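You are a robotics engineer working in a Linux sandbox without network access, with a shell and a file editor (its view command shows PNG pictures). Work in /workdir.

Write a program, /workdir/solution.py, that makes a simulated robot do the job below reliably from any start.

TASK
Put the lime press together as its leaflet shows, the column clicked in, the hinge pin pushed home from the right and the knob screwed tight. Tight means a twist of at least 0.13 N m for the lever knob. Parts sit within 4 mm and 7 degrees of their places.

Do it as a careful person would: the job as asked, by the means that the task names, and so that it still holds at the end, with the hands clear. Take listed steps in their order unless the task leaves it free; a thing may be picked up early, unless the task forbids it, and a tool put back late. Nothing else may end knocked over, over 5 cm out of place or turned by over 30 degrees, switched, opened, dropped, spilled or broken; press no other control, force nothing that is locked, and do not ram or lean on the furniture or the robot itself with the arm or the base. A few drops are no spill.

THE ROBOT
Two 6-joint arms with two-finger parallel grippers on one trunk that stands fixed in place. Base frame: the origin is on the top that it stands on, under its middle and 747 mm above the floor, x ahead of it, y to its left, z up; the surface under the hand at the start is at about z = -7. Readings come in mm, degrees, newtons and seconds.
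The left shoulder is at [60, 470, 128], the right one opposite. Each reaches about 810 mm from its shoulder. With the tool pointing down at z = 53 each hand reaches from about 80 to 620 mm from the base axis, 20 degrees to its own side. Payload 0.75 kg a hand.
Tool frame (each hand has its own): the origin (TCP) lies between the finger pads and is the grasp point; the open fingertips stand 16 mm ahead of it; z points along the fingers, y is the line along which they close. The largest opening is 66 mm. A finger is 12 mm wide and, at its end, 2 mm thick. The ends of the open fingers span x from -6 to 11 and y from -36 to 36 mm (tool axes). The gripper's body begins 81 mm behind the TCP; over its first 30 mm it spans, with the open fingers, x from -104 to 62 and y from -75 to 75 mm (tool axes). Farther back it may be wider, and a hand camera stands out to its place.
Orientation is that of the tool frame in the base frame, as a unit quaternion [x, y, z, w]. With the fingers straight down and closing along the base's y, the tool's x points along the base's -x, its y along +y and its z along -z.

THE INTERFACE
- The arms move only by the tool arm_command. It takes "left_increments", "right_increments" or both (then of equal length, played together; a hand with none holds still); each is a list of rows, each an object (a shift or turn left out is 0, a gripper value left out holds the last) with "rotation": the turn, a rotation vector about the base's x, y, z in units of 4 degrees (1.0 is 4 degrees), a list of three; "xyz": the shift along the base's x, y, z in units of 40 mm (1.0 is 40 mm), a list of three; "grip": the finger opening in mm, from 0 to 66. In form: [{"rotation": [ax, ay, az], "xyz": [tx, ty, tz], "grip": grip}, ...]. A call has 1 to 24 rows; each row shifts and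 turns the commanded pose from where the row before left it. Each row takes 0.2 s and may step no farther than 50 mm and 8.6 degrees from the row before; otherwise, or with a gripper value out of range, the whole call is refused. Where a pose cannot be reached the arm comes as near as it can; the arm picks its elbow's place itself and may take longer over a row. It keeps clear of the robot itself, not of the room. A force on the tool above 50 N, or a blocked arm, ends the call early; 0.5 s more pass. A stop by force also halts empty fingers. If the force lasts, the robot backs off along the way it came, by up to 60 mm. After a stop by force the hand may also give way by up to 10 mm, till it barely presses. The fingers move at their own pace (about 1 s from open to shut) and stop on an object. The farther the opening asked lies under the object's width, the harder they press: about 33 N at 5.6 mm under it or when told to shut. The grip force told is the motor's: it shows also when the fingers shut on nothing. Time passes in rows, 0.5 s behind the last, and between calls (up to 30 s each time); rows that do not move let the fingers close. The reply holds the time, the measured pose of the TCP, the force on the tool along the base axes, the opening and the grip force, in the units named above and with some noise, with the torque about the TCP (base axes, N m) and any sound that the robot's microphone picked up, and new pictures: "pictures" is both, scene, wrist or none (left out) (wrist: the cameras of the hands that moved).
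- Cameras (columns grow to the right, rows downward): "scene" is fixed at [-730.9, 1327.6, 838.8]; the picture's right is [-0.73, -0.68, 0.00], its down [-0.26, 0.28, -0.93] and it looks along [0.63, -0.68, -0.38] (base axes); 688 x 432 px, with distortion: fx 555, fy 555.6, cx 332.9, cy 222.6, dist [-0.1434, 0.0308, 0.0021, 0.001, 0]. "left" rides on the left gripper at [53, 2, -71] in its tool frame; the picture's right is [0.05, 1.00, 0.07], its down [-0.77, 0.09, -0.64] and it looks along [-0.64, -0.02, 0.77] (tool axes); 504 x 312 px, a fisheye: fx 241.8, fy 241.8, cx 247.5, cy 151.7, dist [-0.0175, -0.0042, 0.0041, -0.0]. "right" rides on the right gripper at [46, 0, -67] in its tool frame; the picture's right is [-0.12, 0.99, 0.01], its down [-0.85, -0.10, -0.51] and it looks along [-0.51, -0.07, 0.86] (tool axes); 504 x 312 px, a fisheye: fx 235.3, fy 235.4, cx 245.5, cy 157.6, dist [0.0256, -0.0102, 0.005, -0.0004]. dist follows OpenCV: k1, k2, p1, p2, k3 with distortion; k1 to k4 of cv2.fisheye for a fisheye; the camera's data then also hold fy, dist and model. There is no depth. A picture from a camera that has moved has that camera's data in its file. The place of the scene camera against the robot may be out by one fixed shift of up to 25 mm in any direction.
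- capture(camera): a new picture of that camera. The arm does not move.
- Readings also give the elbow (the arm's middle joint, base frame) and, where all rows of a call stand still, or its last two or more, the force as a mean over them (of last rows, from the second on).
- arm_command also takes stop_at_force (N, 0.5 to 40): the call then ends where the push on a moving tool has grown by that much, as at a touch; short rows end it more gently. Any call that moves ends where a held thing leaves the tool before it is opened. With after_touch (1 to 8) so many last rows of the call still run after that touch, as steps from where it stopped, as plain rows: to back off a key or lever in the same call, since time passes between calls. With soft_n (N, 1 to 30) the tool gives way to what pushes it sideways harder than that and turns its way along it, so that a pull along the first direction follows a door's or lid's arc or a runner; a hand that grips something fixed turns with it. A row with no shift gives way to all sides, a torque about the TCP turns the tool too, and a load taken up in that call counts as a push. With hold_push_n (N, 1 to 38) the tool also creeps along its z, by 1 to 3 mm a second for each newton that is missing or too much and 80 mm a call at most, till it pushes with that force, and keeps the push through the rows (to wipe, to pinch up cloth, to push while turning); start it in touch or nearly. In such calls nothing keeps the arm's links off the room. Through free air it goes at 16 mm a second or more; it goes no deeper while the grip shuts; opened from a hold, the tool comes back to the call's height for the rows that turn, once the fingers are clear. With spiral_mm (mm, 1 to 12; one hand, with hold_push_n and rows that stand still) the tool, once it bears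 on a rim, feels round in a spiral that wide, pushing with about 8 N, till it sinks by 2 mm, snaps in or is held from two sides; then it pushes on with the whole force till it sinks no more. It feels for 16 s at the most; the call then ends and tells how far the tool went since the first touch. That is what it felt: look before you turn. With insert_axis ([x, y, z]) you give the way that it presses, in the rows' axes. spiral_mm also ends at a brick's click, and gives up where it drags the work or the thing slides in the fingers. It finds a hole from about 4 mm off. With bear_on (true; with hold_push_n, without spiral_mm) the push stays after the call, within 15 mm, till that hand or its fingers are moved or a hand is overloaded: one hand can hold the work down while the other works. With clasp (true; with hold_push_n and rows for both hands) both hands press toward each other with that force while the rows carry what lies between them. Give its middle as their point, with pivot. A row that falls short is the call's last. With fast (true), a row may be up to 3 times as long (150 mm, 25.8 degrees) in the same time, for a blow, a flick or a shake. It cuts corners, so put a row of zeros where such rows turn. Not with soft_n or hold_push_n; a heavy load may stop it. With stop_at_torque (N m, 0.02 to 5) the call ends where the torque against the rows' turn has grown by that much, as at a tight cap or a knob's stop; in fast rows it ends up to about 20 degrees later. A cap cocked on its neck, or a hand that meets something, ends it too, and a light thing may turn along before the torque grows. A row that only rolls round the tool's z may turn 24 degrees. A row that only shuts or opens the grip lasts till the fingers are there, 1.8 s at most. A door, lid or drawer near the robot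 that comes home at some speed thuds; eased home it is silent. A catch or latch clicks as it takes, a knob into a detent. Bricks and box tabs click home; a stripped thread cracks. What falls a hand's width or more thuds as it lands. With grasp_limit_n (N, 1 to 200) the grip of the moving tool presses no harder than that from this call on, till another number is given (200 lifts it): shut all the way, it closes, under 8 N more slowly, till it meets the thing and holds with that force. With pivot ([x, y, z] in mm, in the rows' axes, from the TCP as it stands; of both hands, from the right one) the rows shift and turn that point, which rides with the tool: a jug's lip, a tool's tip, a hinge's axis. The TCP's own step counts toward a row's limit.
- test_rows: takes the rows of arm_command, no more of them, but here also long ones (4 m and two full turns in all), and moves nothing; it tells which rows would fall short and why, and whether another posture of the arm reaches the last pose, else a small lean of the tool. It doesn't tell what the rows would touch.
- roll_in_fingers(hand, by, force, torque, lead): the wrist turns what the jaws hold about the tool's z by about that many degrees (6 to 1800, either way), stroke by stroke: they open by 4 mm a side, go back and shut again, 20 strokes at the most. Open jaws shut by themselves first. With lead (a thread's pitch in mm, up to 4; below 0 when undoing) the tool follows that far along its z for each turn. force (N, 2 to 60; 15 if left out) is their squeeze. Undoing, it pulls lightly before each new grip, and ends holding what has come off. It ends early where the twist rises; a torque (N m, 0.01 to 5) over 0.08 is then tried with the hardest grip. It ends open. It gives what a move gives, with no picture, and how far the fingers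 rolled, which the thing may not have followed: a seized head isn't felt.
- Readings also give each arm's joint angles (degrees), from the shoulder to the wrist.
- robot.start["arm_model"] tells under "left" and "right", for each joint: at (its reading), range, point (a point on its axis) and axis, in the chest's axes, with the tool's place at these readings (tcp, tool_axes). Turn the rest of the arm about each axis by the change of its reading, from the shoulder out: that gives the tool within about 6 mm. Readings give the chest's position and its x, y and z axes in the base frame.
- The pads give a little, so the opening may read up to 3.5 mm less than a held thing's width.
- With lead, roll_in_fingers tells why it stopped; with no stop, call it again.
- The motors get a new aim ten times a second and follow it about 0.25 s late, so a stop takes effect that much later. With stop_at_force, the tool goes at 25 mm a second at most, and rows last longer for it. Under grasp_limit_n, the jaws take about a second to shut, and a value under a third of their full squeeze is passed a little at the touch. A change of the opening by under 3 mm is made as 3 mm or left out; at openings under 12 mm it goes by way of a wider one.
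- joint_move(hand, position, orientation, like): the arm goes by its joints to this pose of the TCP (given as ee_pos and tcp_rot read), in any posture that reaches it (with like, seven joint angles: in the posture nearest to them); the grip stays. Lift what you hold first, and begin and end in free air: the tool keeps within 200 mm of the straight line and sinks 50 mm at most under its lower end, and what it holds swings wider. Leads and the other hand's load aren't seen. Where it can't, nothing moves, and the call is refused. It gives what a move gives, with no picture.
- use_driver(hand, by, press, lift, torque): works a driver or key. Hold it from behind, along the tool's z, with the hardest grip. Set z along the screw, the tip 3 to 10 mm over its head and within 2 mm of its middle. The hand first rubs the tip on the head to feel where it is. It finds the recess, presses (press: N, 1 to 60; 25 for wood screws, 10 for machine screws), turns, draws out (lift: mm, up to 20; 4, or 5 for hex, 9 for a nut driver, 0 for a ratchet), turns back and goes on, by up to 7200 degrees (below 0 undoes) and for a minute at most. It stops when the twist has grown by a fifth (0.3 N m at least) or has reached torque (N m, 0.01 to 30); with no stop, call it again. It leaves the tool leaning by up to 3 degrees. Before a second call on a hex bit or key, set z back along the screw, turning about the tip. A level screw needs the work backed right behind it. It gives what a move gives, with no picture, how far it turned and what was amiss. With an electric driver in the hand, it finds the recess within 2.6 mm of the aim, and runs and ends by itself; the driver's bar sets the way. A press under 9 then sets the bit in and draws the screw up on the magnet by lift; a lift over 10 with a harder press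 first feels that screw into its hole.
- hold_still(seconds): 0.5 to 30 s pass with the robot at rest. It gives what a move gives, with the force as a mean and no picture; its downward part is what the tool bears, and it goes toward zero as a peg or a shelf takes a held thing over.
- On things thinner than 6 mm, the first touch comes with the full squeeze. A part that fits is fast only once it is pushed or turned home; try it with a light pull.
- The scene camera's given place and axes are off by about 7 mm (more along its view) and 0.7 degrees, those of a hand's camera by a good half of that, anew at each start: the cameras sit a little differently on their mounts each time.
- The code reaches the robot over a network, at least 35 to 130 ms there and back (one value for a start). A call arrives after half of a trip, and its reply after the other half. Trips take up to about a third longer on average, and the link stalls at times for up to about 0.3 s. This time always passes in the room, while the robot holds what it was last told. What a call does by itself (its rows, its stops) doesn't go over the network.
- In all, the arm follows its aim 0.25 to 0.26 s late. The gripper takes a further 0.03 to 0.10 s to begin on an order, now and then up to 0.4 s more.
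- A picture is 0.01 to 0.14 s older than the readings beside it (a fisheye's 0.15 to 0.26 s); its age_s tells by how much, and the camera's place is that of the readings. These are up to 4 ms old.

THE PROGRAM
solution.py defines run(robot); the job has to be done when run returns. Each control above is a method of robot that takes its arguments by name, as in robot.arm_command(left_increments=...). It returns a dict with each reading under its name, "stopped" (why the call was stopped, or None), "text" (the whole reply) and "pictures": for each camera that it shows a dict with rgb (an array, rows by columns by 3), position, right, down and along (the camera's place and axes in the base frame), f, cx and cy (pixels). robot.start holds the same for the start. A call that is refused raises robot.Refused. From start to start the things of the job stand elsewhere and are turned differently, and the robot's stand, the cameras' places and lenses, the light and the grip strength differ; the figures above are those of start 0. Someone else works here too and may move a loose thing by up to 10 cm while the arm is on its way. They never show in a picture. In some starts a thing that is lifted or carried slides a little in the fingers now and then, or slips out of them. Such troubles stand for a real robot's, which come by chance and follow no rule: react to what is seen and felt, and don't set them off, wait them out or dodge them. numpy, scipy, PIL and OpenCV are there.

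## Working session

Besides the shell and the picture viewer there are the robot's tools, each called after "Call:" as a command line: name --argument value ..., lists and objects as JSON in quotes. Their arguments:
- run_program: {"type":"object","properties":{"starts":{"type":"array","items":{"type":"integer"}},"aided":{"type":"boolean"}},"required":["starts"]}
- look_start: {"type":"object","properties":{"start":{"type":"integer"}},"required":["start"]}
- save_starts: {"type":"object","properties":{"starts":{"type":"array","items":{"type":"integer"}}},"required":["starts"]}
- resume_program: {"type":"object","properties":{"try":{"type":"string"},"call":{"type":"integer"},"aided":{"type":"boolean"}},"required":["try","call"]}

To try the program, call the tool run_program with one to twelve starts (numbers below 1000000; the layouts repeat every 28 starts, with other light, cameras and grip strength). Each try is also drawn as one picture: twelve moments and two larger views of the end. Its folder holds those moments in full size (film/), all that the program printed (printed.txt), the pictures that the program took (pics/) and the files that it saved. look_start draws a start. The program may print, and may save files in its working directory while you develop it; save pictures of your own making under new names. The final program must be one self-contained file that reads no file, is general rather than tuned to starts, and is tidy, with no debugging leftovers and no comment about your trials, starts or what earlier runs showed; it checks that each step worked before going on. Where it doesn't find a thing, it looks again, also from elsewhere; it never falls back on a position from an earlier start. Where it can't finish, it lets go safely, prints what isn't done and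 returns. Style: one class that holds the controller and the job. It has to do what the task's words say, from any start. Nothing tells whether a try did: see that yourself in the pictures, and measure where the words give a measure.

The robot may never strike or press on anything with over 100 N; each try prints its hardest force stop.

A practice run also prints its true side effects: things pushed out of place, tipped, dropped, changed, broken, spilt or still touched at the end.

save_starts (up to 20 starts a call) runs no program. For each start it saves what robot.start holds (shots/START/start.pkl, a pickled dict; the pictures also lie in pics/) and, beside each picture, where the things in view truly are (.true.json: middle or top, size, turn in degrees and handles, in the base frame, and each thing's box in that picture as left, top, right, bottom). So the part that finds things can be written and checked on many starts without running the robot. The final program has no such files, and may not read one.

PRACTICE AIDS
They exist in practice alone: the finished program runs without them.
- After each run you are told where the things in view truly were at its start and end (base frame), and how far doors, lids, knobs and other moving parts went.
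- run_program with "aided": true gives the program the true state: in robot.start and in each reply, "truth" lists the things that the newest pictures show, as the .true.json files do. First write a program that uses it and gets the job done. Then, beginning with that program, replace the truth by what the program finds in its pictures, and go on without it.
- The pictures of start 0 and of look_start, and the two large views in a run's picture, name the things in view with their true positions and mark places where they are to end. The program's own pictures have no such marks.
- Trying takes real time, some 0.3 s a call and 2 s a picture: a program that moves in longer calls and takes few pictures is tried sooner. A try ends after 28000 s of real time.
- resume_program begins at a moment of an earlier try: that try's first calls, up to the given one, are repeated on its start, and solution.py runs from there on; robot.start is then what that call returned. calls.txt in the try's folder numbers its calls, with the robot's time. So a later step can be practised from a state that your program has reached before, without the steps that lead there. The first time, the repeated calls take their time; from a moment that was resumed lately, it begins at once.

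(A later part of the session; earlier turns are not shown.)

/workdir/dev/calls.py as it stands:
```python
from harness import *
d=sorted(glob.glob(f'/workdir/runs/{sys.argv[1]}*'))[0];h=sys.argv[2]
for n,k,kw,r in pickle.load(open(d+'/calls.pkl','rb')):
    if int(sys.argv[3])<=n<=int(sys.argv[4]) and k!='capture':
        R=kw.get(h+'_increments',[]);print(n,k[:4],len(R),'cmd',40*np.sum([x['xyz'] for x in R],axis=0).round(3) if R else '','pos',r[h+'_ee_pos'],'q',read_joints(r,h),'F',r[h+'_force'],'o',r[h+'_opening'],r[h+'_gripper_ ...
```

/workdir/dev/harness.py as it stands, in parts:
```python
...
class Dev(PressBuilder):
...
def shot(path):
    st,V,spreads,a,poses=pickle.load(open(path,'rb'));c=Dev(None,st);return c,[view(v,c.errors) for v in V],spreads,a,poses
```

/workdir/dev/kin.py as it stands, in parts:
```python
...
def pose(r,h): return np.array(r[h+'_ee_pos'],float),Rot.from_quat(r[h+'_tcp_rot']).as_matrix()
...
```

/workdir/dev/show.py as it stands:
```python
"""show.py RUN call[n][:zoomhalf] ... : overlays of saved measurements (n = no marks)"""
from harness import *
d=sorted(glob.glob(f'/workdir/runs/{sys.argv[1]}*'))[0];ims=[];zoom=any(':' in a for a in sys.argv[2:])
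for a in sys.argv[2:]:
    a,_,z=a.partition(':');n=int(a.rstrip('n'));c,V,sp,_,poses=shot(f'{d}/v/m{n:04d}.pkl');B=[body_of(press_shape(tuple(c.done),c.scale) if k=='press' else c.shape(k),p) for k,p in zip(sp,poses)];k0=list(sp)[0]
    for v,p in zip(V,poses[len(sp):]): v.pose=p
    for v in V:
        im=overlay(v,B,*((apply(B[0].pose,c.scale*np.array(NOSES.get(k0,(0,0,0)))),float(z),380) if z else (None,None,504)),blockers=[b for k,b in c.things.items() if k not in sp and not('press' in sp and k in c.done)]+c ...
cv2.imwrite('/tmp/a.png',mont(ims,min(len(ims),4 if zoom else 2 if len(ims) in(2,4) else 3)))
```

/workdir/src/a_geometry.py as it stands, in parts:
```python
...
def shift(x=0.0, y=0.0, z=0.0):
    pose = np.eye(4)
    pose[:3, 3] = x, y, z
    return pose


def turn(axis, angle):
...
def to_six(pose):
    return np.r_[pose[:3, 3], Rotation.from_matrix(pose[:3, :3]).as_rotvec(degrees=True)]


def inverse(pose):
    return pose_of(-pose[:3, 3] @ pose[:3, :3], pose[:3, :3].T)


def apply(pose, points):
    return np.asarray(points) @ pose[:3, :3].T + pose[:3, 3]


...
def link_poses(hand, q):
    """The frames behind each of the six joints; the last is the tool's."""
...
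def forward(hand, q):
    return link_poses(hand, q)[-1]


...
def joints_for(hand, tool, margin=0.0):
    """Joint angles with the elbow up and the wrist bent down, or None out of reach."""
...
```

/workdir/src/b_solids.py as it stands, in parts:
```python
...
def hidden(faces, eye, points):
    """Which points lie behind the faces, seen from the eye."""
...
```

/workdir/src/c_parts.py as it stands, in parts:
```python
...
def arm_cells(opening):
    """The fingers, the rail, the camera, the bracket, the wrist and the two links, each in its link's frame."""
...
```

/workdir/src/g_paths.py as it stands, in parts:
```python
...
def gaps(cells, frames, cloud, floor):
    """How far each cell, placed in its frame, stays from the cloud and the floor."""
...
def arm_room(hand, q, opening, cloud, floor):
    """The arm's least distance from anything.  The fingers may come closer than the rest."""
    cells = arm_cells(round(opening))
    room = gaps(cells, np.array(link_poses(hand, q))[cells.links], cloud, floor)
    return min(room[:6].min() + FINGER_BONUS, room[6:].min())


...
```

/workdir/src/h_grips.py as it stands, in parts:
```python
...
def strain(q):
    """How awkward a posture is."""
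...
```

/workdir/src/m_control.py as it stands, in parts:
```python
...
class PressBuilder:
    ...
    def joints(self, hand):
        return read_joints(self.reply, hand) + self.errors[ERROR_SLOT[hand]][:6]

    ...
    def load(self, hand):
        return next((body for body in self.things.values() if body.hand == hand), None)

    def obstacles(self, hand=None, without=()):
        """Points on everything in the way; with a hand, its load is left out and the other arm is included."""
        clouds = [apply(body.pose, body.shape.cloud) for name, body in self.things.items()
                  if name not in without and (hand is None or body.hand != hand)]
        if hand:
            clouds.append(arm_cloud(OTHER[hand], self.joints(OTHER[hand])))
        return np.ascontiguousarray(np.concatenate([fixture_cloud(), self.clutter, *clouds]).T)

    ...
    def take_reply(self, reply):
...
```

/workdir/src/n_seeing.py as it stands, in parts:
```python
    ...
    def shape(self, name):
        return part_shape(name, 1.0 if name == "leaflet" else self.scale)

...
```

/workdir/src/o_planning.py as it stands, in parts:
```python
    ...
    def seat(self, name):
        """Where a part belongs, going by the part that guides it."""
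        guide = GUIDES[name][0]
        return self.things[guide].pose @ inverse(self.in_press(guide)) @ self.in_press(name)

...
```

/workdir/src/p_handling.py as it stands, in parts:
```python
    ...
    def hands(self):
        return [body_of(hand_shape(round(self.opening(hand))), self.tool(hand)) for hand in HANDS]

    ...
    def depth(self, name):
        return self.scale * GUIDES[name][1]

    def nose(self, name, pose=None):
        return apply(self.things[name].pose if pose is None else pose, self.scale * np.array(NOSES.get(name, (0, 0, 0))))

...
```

View /tmp/a.png

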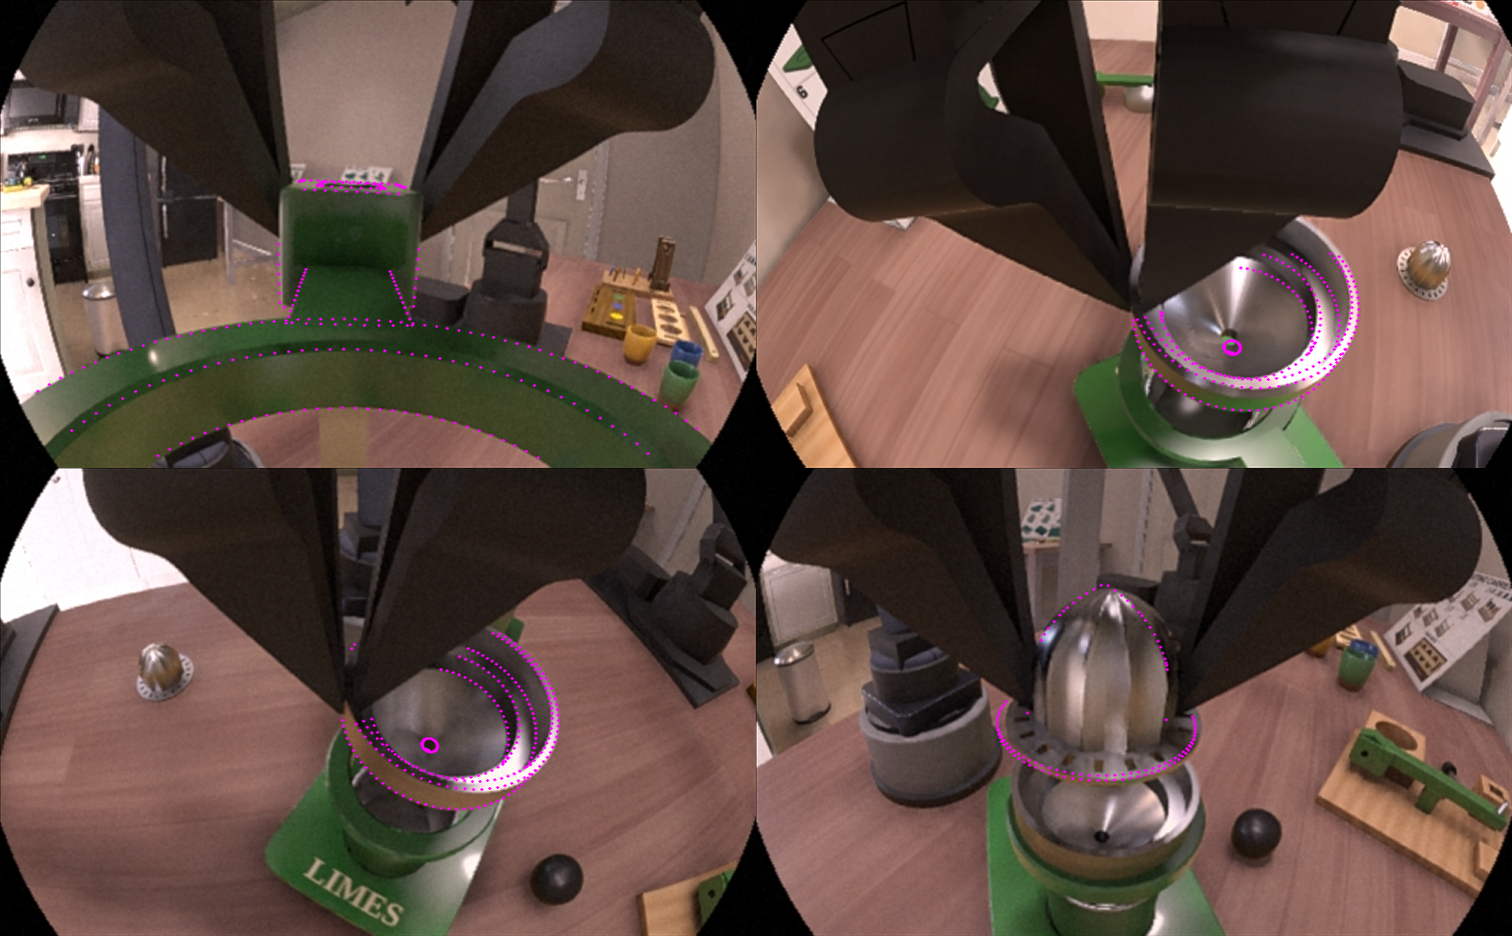

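```bash
cd /workdir/dev && python3 show.py 037_start6 325:35 510:35 && cat > /tmp/s.py <<'E'
import sys; sys.path.insert(0,'/workdir/dev')
from harness import *
c,V,sp,_,poses=shot('/workdir/runs/037_start1/v/m0118.pkl');n='column'
point=c.nose(n,c.seat(n))+30*UP;h='right'
screens=np.concatenate([apply(b.pose,b.shape.faces) for b in (c.hands()[0],c.load('left'))])
for way in (30,60,90,120):
    q=joints_for(h,shift(*point)@turn('z',way)@turn('y',-45)@DOWN@shift(z=-120),8)
    if q is not None: print(way,strain(q),arm_room(h,q,66,c.obstacles(h),c.table),[hidden(s,(forward(h,q)@c.mount[h])[:3,3],point[None]-20*UP) for s in (screens,)],gaps(arm_cells(66),np.array(link_poses(h,q))[arm_cells(66).links],c.obstacles(h),c.table))
print(len(c.clutter),c.clutter[c.clutter[:,1]<300][::12,:2].T)
E
python3 /tmp/s.py
```

```text
30 0.2356960767966074 27.750997290446797 [array([False])] [40.   40.   40.   40.   40.   40.   40.   40.   27.75 31.45 35.07 40.  ]
60 0.5094834768059341 -24.817848784210213 [array([False])] [ 40.    40.    40.    40.    40.    40.    40.    40.    19.63  40.   -24.82  40.  ]
90 0.1691097001452163 -23.675743270281828 [array([False])] [ 40.    28.23  40.    18.96  40.    20.79   4.38  40.     0.84  11.49 -23.68  40.  ]
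120 0.24396267819906578 -24.26360172405959 [array([False])] [ 40.    34.21  40.    20.24  36.93  17.55  -6.75  28.96 -14.9  -24.26  -8.56  40.  ]
2658 []
```

View /tmp/a.png

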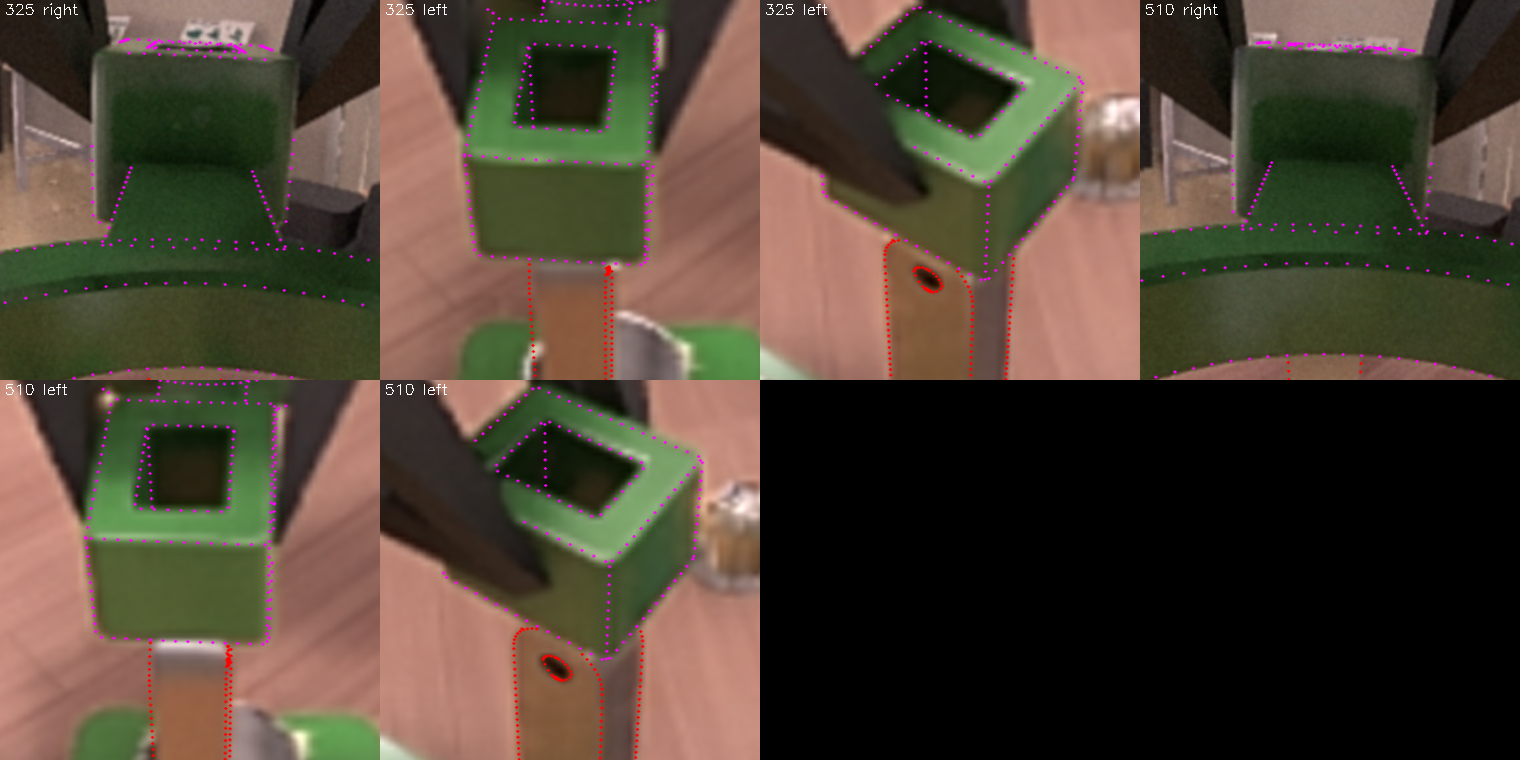

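```bash
cd /workdir/dev && cat >> /tmp/s.py <<'E'
print({k:b.pose[:3,3].round() for k,b in c.things.items()},c.joints('left'))
for k in (1,): print([(t['name'][-6:],t['centre'],t['yaw']) for n,t in c.truth.items() if n in('base','column')])
E
python3 /tmp/s.py | tail -2; python3 calls.py 037_start6 right 336 358 | cut -c1-150 | sed 's/q \[.*\] F/F/;s/  */ /g'; python3 - <<'E'
import pickle
for n,k,kw,r in pickle.load(open('/workdir/runs/037_start6/calls.pkl','rb')):
    if k=='capture' and 310<n<465: print(n,[(t['centre'],t['yaw'],t['tilt']) for t in r['truth'] if t['name'] in('press column','funnel holder')])
E
```

```text
{'base': array([258.,  52.,  -1.]), 'holder': array([ 423., -196.,   -2.]), 'head': array([184.,  -9.,  -2.]), 'leaflet': array([ 477., -344.,   -3.]), 'rack': array([433., 139.,  -2.]), 'column': array([257.,  52.,  92.]), 'lever': array([248., 127.,  -2.]), 'cup': array([ 244., -181.,    0.]), 'funnel': array([483., 254.,  -1.]), 'cone': array([ 380., -431.,    1.]), 'spring': array([ 159., -248.,    0.]), 'knob': array([100.,  77.,  -1.]), 'pin': array([341., 289.,  -0.])} [-61.22  -0.5  105.45 -12.16  41.32  20.22]
[('s base', [265.0, 6.0, 41.0], 15.0), ('column', [252.0, 53.0, 176.0], 15.0)]
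336 arm_ 1 cmd [-0.12 0.16 -1.6 ] pos [128.3, 13.5, 237.3] F [1.8, 2.1, 1.0] o 29.2 33.3 
337 arm_ 1 cmd [-0.12 0.08 -2. ] pos [127.9, 13.7, 235.5] F [0.4, 0.5, 0.9] o 29.2 32.7 
338 arm_ 1 cmd [ 0.36 -0.04 -2. ] pos [127.8, 13.7, 234.5] F [1.4, 0.4, 4.0] o 29.2 32.6 
339 arm_ 1 cmd [ 0.32 -0.04 -2. ] pos [127.8, 13.7, 234.5] F [0.9, -3.0, 4.6] o 29.2 33.1 
340 arm_ 1 cmd [ 0.12 -0.04 -1.76] pos [127.9, 13.6, 234.5] F [2.3, -2.5, 10.0] o 29.2 32.7 
341 arm_ 1 cmd [-0.2 -0.2 -2.2] pos [128.0, 13.5, 234.5] F [2.1, -2.7, 11.2] o 29.2 33.0 
342 arm_ 2 cmd [ 0.2 -1.28 12.84] pos [127.9, 13.3, 234.5] F [-1.5, -1.4, -0.2] o 29.2 33.2 
343 arm_ 1 cmd [-0.24 -0.32 4.92] pos [127.6, 12.6, 236.4] F [-0.8, -1.6, -3.4] o 29.2 33.3 
344 arm_ 1 cmd [-0.12 0.04 2.4 ] pos [127.8, 13.0, 238.5] F [-1.0, -2.8, -2.9] o 29.2 32.5 
345 arm_ 1 cmd [ 1.28 2.68 -7.68] pos [128.7, 12.4, 237.8] F [-1.2, -4.1, -1.8] o 29.2 34.0 
346 arm_ 1 cmd [-0.8 0.64 -3.64] pos [127.3, 14.1, 236.1] F [-1.2, -4.0, -0.1] o 29.2 33.1 
347 arm_ 1 cmd [ 1.2 -1.12 -2.4 ] pos [127.2, 14.2, 236.0] F [-0.3, -1.7, 5.3] o 29.2 32.7 
348 arm_ 1 cmd [ 0.64 -0.68 -1.48] pos [127.3, 14.2, 236.0] F [-0.5, -2.2, 6.0] o 29.2 33.3 
349 arm_ 1 cmd [ 0.6 -0.88 -0.88] pos [127.6, 14.1, 235.9] F [1.9, -1.5, 9.7] o 29.2 33.6 
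350 arm_ 1 cmd [-2.92 0.28 10.2 ] pos [127.4, 14.0, 235.9] F [0.2, -0.9, -0.7] o 29.2 32.7 
351 arm_ 1 cmd [-0.2 -0.6 5.56] pos [127.4, 12.8, 237.7] F [-1.8, -1.9, -3.1] o 29.2 33.1 
352 arm_ 1 cmd [-0.08 -0. 1.6 ] pos [127.4, 12.7, 238.4] F [-1.0, -1.8, -3.9] o 29.2 32.8 
353 arm_ 1 cmd [ 1.2 0.36 -4.88] pos [128.7, 13.1, 238.5] F [2.2, 3.4, -0.4] o 29.2 33.2 
354 arm_ 1 cmd [-0.4 -0.08 -1.08] pos [129.0, 13.1, 237.7] F [0.8, 2.4, -0.4] o 29.2 32.7 
355 arm_ 1 cmd [-0.88 0. -0.4 ] pos [128.1, 13.0, 234.5] F [2.1, 5.6, 0.1] o 29.2 32.8 
356 arm_ 1 cmd [ 0.76 0.44 -3.68] pos [127.8, 13.2, 234.2] F [1.8, 2.9, 3.5] o 29.2 33.4 
357 arm_ 1 cmd [ 1.44 1.08 -7.28] pos [127.9, 13.1, 234.2] F [-1.4, -4.9, 2.3] o 29.2 33.1 
358 arm_ 1 cmd [-0. -0.4 -2.28] pos [127.9, 13.1, 234.2] F [-0.6, -3.6, 4.3] o 29.2 32.8 
311 [([155.0, -15.0, 247.0], 44.0, 1), ([124.0, 16.0, 131.0], 44.0, 0)]
314 [([155.0, -15.0, 247.0], 44.0, 1), ([124.0, 16.0, 131.0], 44.0, 0)]
316 [([155.0, -15.0, 247.0], 44.0, 1), ([124.0, 16.0, 131.0], 44.0, 0)]
320 [([155.0, -17.0, 236.0], 42.0, 1), ([124.0, 16.0, 131.0], 44.0, 0)]
322 [([155.0, -17.0, 236.0], 42.0, 1), ([124.0, 16.0, 131.0], 44.0, 0)]
325 [([155.0, -17.0, 236.0], 42.0, 1), ([124.0, 16.0, 131.0], 44.0, 0)]
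438 [([344.0, -22.0, 51.0], 59.0, 1), ([124.0, 16.0, 131.0], 44.0, 0)]
452 [([342.0, -25.0, 5.0], 60.0, 0), ([124.0, 16.0, 131.0], 44.0, 0)]
459 [([342.0, -25.0, 5.0], 60.0, 0), ([124.0, 16.0, 131.0], 44.0, 0)]
462 [([342.0, -25.0, 5.0], 60.0, 0), ([124.0, 16.0, 131.0], 44.0, 0)]
```

```bash
cd /workdir/dev && cat > /tmp/s.py <<'E'
import sys; sys.path.insert(0,'/workdir/dev')
from harness import *
c,V,sp,_,poses=shot('/workdir/runs/037_start1/v/m0118.pkl')
O=c.obstacles('right').T;print(O[(O[:,2]>150)&(O[:,1]<-100)&(O[:,0]<450)][::60].round().T)
c=Dev(None,glob.glob('/workdir/runs/037_start6/state_holder_lined_325*')[0]);n='holder';S=c.seat(n)
for k,kind,kw,r in pickle.load(open('/workdir/runs/037_start6/calls.pkl','rb')):
    if 325<k<429:
        c.take_reply(r);d=to_six(inverse(S)@c.things[n].pose)-[0,0,c.depth(n),0,0,0]
        if r['right_force'][2]>6 and k-last>3 or k==326: print(k,d.round(1),r['right_force']);last=k
E
python3 /tmp/s.py
```

```text
[[ 341.]
 [-112.]
 [ 306.]]
326 [ 0.5 -0.7  8.2 -0.  -0.1 -0.3] [0.7, 1.4, 1.0]
340 [-0.3  0.1 -6.7  0.1  0.4 -0. ] [2.3, -2.5, 10.0]
349 [-1.   0.2 -5.3 -0.1  0.5 -0.1] [1.9, -1.5, 9.7]
376 [-1.   0.1 -5.7 -0.1  0.1  0.1] [1.6, -4.0, 6.1]
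387 [ 0.   0.2 -6.9  0.1  0.1 -0.2] [0.2, -4.0, 6.4]
406 [-0.5  0.2 -6.5  0.   0.5  0. ] [0.1, 0.5, 7.9]
416 [ 0.8  0.  -7.   0.2  0.2 -0.1] [0.9, -2.5, 7.5]
423 [-1.7  0.2 -4.6 -0.1  0.3 -0.1] [1.5, -1.6, 7.8]
```

```bash
cd /workdir && ls && wc -l src/*.py dev/*.py && cat src/a_geometry.py src/b_solids.py
```

```text
dev
pics
runs
shots
solution.py
src
start0
   200 src/a_geometry.py
   136 src/b_solids.py
   190 src/c_parts.py
   121 src/d_fit.py
   138 src/e_calibrate.py
   115 src/f_search.py
   148 src/g_paths.py
    73 src/h_grips.py
   183 src/m_control.py
   127 src/n_seeing.py
   117 src/o_planning.py
   418 src/p_handling.py
   138 src/q_job.py
     5 dev/calls.py
    20 dev/cam.py
    31 dev/dims.py
    12 dev/ed.py
    65 dev/harness.py
    13 dev/hyst.py
     7 dev/hyst2.py
    24 dev/kfit.py
    37 dev/kfit2.py
    81 dev/kin.py
    15 dev/lay.py
    75 dev/lib.py
    19 dev/mock.py
    12 dev/mont.py
    14 dev/quant.py
    42 dev/sfm.py
     9 dev/show.py
    33 dev/survey_pick.py
    30 dev/t1.py
    19 dev/t10.py
    14 dev/t11.py
    29 dev/t12.py
    16 dev/t2.py
    18 dev/t3.py
    37 dev/t4.py
    15 dev/t5.py
    26 dev/t6.py
    16 dev/t7.py
    10 dev/t8.py
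    15 dev/t9.py
    11 dev/torq.py
     4 dev/whole.py
  2878 total
"""Puts the lime press together with two arms and their hand cameras.

The arms first calibrate themselves from a survey of the table.  Parts are found and measured by
fitting the edges of their shapes to the pictures, also while they are held.  Lengths are in mm and
angles in degrees; a pose is a 4 x 4 matrix.
"""
import functools
import itertools
import math
from types import SimpleNamespace as Record

import cv2
import numpy as np
from scipy import ndimage, sparse
from scipy.sparse.csgraph import dijkstra
from scipy.spatial import ConvexHull, KDTree
from scipy.spatial.transform import Rotation

# ---------------------------------------------------------------- poses


def shift(x=0.0, y=0.0, z=0.0):
    pose = np.eye(4)
    pose[:3, 3] = x, y, z
    return pose


def turn(axis, angle):
    i, j = {"x": (1, 2), "y": (2, 0), "z": (0, 1)}[axis]
    pose = np.eye(4)
    pose[i, i] = pose[j, j] = np.cos(np.radians(angle))
    pose[j, i] = np.sin(np.radians(angle))
    pose[i, j] = -pose[j, i]
    return pose


def pose_of(position, axes):
    pose = shift(*position)
    pose[:3, :3] = axes
    return pose


def from_six(six):
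    """The pose with this shift and this rotation vector."""
    return pose_of(six[:3], cv2.Rodrigues(np.radians(six[3:]))[0])


def to_six(pose):
    return np.r_[pose[:3, 3], Rotation.from_matrix(pose[:3, :3]).as_rotvec(degrees=True)]


def inverse(pose):
    return pose_of(-pose[:3, 3] @ pose[:3, :3], pose[:3, :3].T)


def apply(pose, points):
    return np.asarray(points) @ pose[:3, :3].T + pose[:3, 3]


def step_between(a, b):
    """Shift and rotation vector, along the world's axes, that lead from pose a to pose b."""
    return np.r_[b[:3, 3] - a[:3, 3], to_six(b @ inverse(a))[3:]]


def stepped(pose, six):
    return pose_of(pose[:3, 3] + six[:3], from_six(six)[:3, :3] @ pose[:3, :3])


def norm(vectors):
    return np.sqrt(np.sum(np.square(vectors), axis=-1))


def unit(vectors):
    return vectors / (norm(vectors)[..., None] + 1e-12)


def dot(a, b):
    return np.sum(a * b, axis=-1)


def wrap(angle):
    return (angle + 180) % 360 - 180


def heading(vector):
    return np.degrees(np.arctan2(vector[1], vector[0]))


def angle_between(a, b):
    return np.degrees(np.arccos(np.clip(dot(unit(a), unit(b)), -1, 1)))


# ---------------------------------------------------------------- arms

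HANDS = ("left", "right")
OTHER = {"left": "right", "right": "left"}
SHOULDER = {"left": np.array([60.0, 470, 128]), "right": np.array([60.0, -470, 128])}
JOINT_SIGN = {"left": np.array([-1, 1, 1, -1, 1, -1]), "right": np.ones(6)}
JOINT_LOW = np.array([-175.0, -104, 2, -175, -105, -175])
JOINT_HIGH = np.array([175.0, 70, 178, 175, 126, 175])
UPPER_ARM = (59.6, 0.0, 300.0)
FOREARM = 300.0
HAND_LENGTH = 199.7
UP = np.array([0.0, 0, 1])
DOWN = turn("y", 180)


def link_poses(hand, q):
    """The frames behind each of the six joints; the last is the tool's."""
    waist = shift(*SHOULDER[hand]) @ turn("z", q[0])
    upper = waist @ turn("y", q[1])
    elbow = upper @ shift(*UPPER_ARM) @ turn("y", q[2])
    forearm = elbow @ shift(z=FOREARM) @ turn("z", q[3])
    wrist = forearm @ turn("y", q[4])
    return waist, upper, elbow, forearm, wrist, wrist @ turn("z", q[5]) @ shift(z=HAND_LENGTH)


def forward(hand, q):
    return link_poses(hand, q)[-1]


def jacobian(hand, q):
    """Shift and turn of the tool for one degree of each joint."""
    links = link_poses(hand, q)
    axes = np.array([link[:3, k] for link, k in zip(links, (2, 1, 1, 2, 1, 2))])
    levers = np.array([links[-1][:3, 3] - link[:3, 3] for link in links])
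    return np.vstack([np.radians(np.cross(axes, levers).T), axes.T])


def joints_for(hand, tool, margin=0.0):
    """Joint angles with the elbow up and the wrist bent down, or None out of reach."""
    x, y, z = (tool[:3, 3] - tool[:3, 2] * HAND_LENGTH - SHOULDER[hand]).tolist()
    reach, upper = math.hypot(x, y, z), math.hypot(*UPPER_ARM)
    if not 100 < reach < upper + FOREARM - 1 - max(margin, 0):
        return None
    crank, waist = math.atan2(UPPER_ARM[0], UPPER_ARM[2]), math.atan2(y, x)
    lift = math.acos((upper ** 2 + reach ** 2 - FOREARM ** 2) / (2 * upper * reach))
    shoulder = math.atan2(math.hypot(x, y), z) - lift - crank
    elbow = crank + math.acos((reach ** 2 - upper ** 2 - FOREARM ** 2) / (2 * upper * FOREARM))
    a, b, c, d = math.cos(waist), math.sin(waist), math.cos(shoulder + elbow), math.sin(shoulder + elbow)
    rest = np.dot([(a * c, b * c, -d), (-b, a, 0), (a * d, b * d, c)], tool[:3, :3]).tolist()
    q = np.degrees((waist, shoulder, elbow, math.atan2(rest[1][2], rest[0][2]),
                    math.atan2(math.hypot(*rest[2][:2]), rest[2][2]), math.atan2(rest[2][1], -rest[2][0])))
    return q if min(np.minimum(q - JOINT_LOW, JOINT_HIGH - q).tolist()) > margin else None


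def read_tool(reply, hand):
    return pose_of(reply[hand + "_ee_pos"], Rotation.from_quat(reply[hand + "_tcp_rot"]).as_matrix())


def read_joints(reply, hand):
    """The joint readings, made finer with the help of the tool's reading."""
    q = np.delete(reply[hand + "_joint angles"], 2) * JOINT_SIGN[hand]
    weight = np.repeat([10.0, 20.0], 3)
    miss = step_between(forward(hand, q), read_tool(reply, hand))
    system = np.vstack([jacobian(hand, q) * weight[:, None], 25 * np.eye(6)])
    return q + np.linalg.lstsq(system, np.r_[miss * weight, np.zeros(6)], rcond=None)[0]


# ---------------------------------------------------------------- fisheye cameras


def distortion(lens, angle):
    square, k = angle * angle, lens.dist
    return 1 + square * (k[0] + square * (k[1] + square * (k[2] + square * k[3])))


def pixels(lens, points):
    """Where points, given in the camera's frame, show in the picture."""
    radius = norm(points[..., :2]) + 1e-9
    angle = np.minimum(np.arctan2(radius, points[..., 2]), 1.5)
    return points[..., :2] * (angle * distortion(lens, angle) / radius)[..., None] * lens.focal + lens.centre


def rays(lens, spots):
    flat = (np.asarray(spots, float) - lens.centre) / lens.focal
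    angle = radius = norm(flat) + 1e-9
    for _ in range(6):
        angle = radius / distortion(lens, angle)
    return np.concatenate([flat * (np.sin(angle) / radius)[..., None], np.cos(angle)[..., None]], axis=-1)


def project(view, points):
    return pixels(view.lens, apply(inverse(view.pose), points))


def sample(image, spots, how=cv2.INTER_LINEAR):
    spots = spots.astype(np.float32)
    return cv2.remap(image, spots[..., 0], spots[..., 1], how, borderMode=cv2.BORDER_REPLICATE)


def lens_of(picture):
    return Record(focal=np.array([picture["f"], picture["fy"]]), centre=np.array([picture["cx"], picture["cy"]]),
                  dist=np.array(picture["dist"]))


def camera_pose(picture):
    axes = np.array([picture["right"], picture["down"], picture["along"]]).T
    return pose_of(picture["position"], Rotation.from_matrix(axes).as_matrix())


# ---------------------------------------------------------------- solids and their edges

# How a face differs from its surroundings in red, green, blue and greenness.
PLAIN, GREEN, BRIGHT = (0, 0, 0, 0), (0, 0, 0, 1), (0.1, 0.45, 0.8, 0.35)
BLACK, DARK = (-0.65, -0.6, -0.45, 0), (-0.58, -0.58, -0.58, 0)
# Points along a solid's edges, with the normals and tones of the faces on their two sides.
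MARK = np.dtype([("point", float, 3), ("along", float, 3), ("normals", float, (2, 3)), ("tones", float, (2, 4)),
                 ("length", float), ("bevel", float), ("trust", float)])


def loft(rings, bevel=0.0, trust=1.0, tone=PLAIN):
    """A solid through anticlockwise rings of points that go up on its outside.

    Bevel and trust may be given for each ring, the tone for each band between two rings.
    """
    a = np.array(rings, float)
    b = np.roll(a, -1, axis=1)
    normal = unit(np.cross(b[1:] - a[:-1], a[1:] - b[:-1]))
    faces = np.concatenate([np.stack(corners, axis=2).reshape(-1, 3, 3)
                            for corners in ((a[:-1], b[:-1], b[1:]), (a[:-1], b[1:], a[1:]))])
    faces = faces[norm(np.cross(faces[:, 1] - faces[:, 0], faces[:, 2] - faces[:, 0])) > 1e-6]
    tone = np.broadcast_to(tone, (len(a) - 1, 4))
    bevel, trust = np.broadcast_to(bevel, len(a)), np.broadcast_to(trust, len(a))
    closed, marks = np.allclose(a[0], a[-1]), []
    for i, j in np.ndindex(normal.shape[:2]):
        edges = [(a[i + 1, j], (normal[i, j - 1], normal[i, j]), tone[[i, i]], max(trust[i:i + 2]))]
        if i or closed:
            edges.append((b[i, j], (normal[i, j], normal[i - 1, j]), tone[[i, i - 1]], trust[i]))
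        for end, normals, tones, worth in edges:
            span = end - a[i, j]
            length = norm(span)
            if worth and length > 1e-6 and normals[0] @ normals[1] < 0.9999:
                count = int(np.ceil(length / 2.2))
                marks += [(a[i, j] + span * (k + 0.5) / count, span / length, normals, tones, length / count,
                           bevel[i], worth) for k in range(count)]
    return Record(faces=faces, marks=np.array(marks, MARK))


def outline(x0, x1, y0, y1, z, radius=(0, 0, 0, 0)):
    """A rectangle with these corner radii."""
    points = []
    for k, (x, y, r) in enumerate(zip((x1, x0, x0, x1), (y1, y1, y0, y0), radius)):
        cx, cy = x - r * (1 if k in (0, 3) else -1), y - r * (1 if k < 2 else -1)
        for angle in np.radians(90 * k + np.linspace(0, 90, 7 if r else 1)):
            points.append((cx + r * np.cos(angle), cy + r * np.sin(angle), z))
    return np.array(points)


def capped(rings, **style):
    return loft([0 * rings[0] + rings[0].mean(axis=0), *rings, 0 * rings[0] + rings[-1].mean(axis=0)], **style)


def block(x0, x1, y0, y1, z0, z1, **style):
    return capped([outline(x0, x1, y0, y1, z) for z in (z0, z1)], **style)


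def sleeve(outer, inner, z0, z1):
    """A green rectangular tube, given by its outer and inner half sizes."""
    rings = [outline(-x, x, -y, y, z) for (x, y), z in
             ((outer, z0), (outer, z1), (inner, z1), (inner, z0), (outer, z0))]
    return loft(rings, bevel=(1.2, 1.2, 0, 0, 1.2), trust=(1, 1, 1.5, 0, 1), tone=(GREEN, GREEN, DARK, GREEN))


def pierced(rim, z1, hole, floor=None, bevel=0.0, tone=PLAIN, hole_trust=1.0):
    """A plate from the outline rim up to z1 with a round hole (x, y, radius), which may have a floor."""
    middle, ahead = np.array(hole[:2]), np.roll(rim, -1, axis=0)
    steps = np.maximum(1, np.round(angle_between(rim[:, :2] - middle, ahead[:, :2] - middle) / 10))
    z0 = rim[0, 2]
    rim = np.concatenate([np.linspace(a[:2], b[:2], int(n), endpoint=False) for a, b, n in zip(rim, ahead, steps)])
    bore = middle + hole[2] * unit(rim - middle)
    rings = [(rim, z0, bevel, 1), (rim, z1, bevel, 1), (bore, z1, 0, hole_trust)]
    if floor is None:
        rings += [(bore, z0, 0, hole_trust), rings[0]]
    else:
        rings = [(0 * bore + middle, z0, 0, 0), *rings, (bore, floor, 0, 0), (0 * bore + middle, floor, 0, 0)]
    return loft([np.c_[flat, np.full(len(flat), z)] for flat, z, _, _ in rings], [ring[2] for ring in rings],
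                [ring[3] for ring in rings], tone)


def lathe(profile, sides=32, **style):
    """A solid of revolution through (radius, z) pairs."""
    angle = np.linspace(0, 2 * np.pi, sides, endpoint=False)
    return loft([np.c_[r * np.cos(angle), r * np.sin(angle), np.full(sides, z)] for r, z in profile], **style)


def moved(pose, solid):
    marks = solid.marks.copy()
    marks["point"] = apply(pose, marks["point"])
    for field in ("along", "normals"):
        marks[field] = marks[field] @ pose[:3, :3].T
    return Record(faces=apply(pose, solid.faces), marks=marks)


def shape_of(solids, scale=1.0):
    marks = np.concatenate([solid.marks for solid in solids])
    marks["point"] *= scale
    faces = np.concatenate([solid.faces for solid in solids]) * scale
    low, high = faces.min(axis=(0, 1)), faces.max(axis=(0, 1))
    return Record(faces=faces, marks=marks, low=low, high=high, middle=(low + high) / 2,
                  radius=norm(high - low) / 2)


def hidden(faces, eye, points):
    """Which points lie behind the faces, seen from the eye."""
    a, b, c = (faces - eye).transpose(1, 0, 2)
    volume = dot(np.cross(a, b), c)
    front = volume < -1e-6
    a, b, c, sight = a[front], b[front], c[front], (points - eye).astype(np.float32)
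    u, v, w = (sight @ (np.cross(p, q) / volume[front, None]).T.astype(np.float32)
               for p, q in ((b, c), (c, a), (a, b)))
    return ((u >= 0) & (v >= 0) & (w >= 0) & (u + v + w > 1.002)).any(axis=1)


def contours(shape, eye):
    """The outlines and creases that show from the eye: points, normals, weights and the tones inside them."""
    marks = shape.marks
    facing = dot(marks["normals"], (eye - marks["point"])[:, None]) > 0
    fold = dot(marks["normals"][:, 0], marks["normals"][:, 1])
    keep = np.flatnonzero((facing[:, 0] != facing[:, 1]) | ((fold < 0.75) & facing[:, 0]))
    lifted = marks["point"][keep] + 0.25 * unit(marks["normals"][keep].sum(axis=1))
    keep = keep[~hidden(shape.faces, eye, lifted)]
    marks, facing, fold = marks[keep], facing[keep], fold[keep, None]
    sight, out = unit(eye - marks["point"]), unit(marks["normals"].sum(axis=1))
    rim = facing[:, :1] != facing[:, 1:]
    across = np.cross(marks["along"], sight)
    normal = unit(np.where(fold < 0.75, across, out - sight * dot(out, sight)[:, None]))
    normal *= np.where(rim & (dot(normal, out)[:, None] < 0), -1, 1)
    rounding = np.where(rim, normal, out) - out / np.sqrt(np.maximum(0.5 + fold / 2, 0.1))
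    weight = marks["length"] * np.abs(dot(across, normal)) * marks["trust"] * np.where(rim[:, 0], 1.0, 0.5)
    front = np.where(facing[:, :1], marks["tones"][:, 0], marks["tones"][:, 1])
    back = marks["tones"].sum(axis=1) - front
    tone = np.where((back == DARK).all(axis=1)[:, None], -back, np.where(rim, front, front - back))
    tone = np.where((front == DARK).all(axis=1)[:, None], np.where(rim, front, front - back), tone)
    return marks["point"] + marks["bevel"][:, None] * rounding, normal, weight, unit(tone), keep
```

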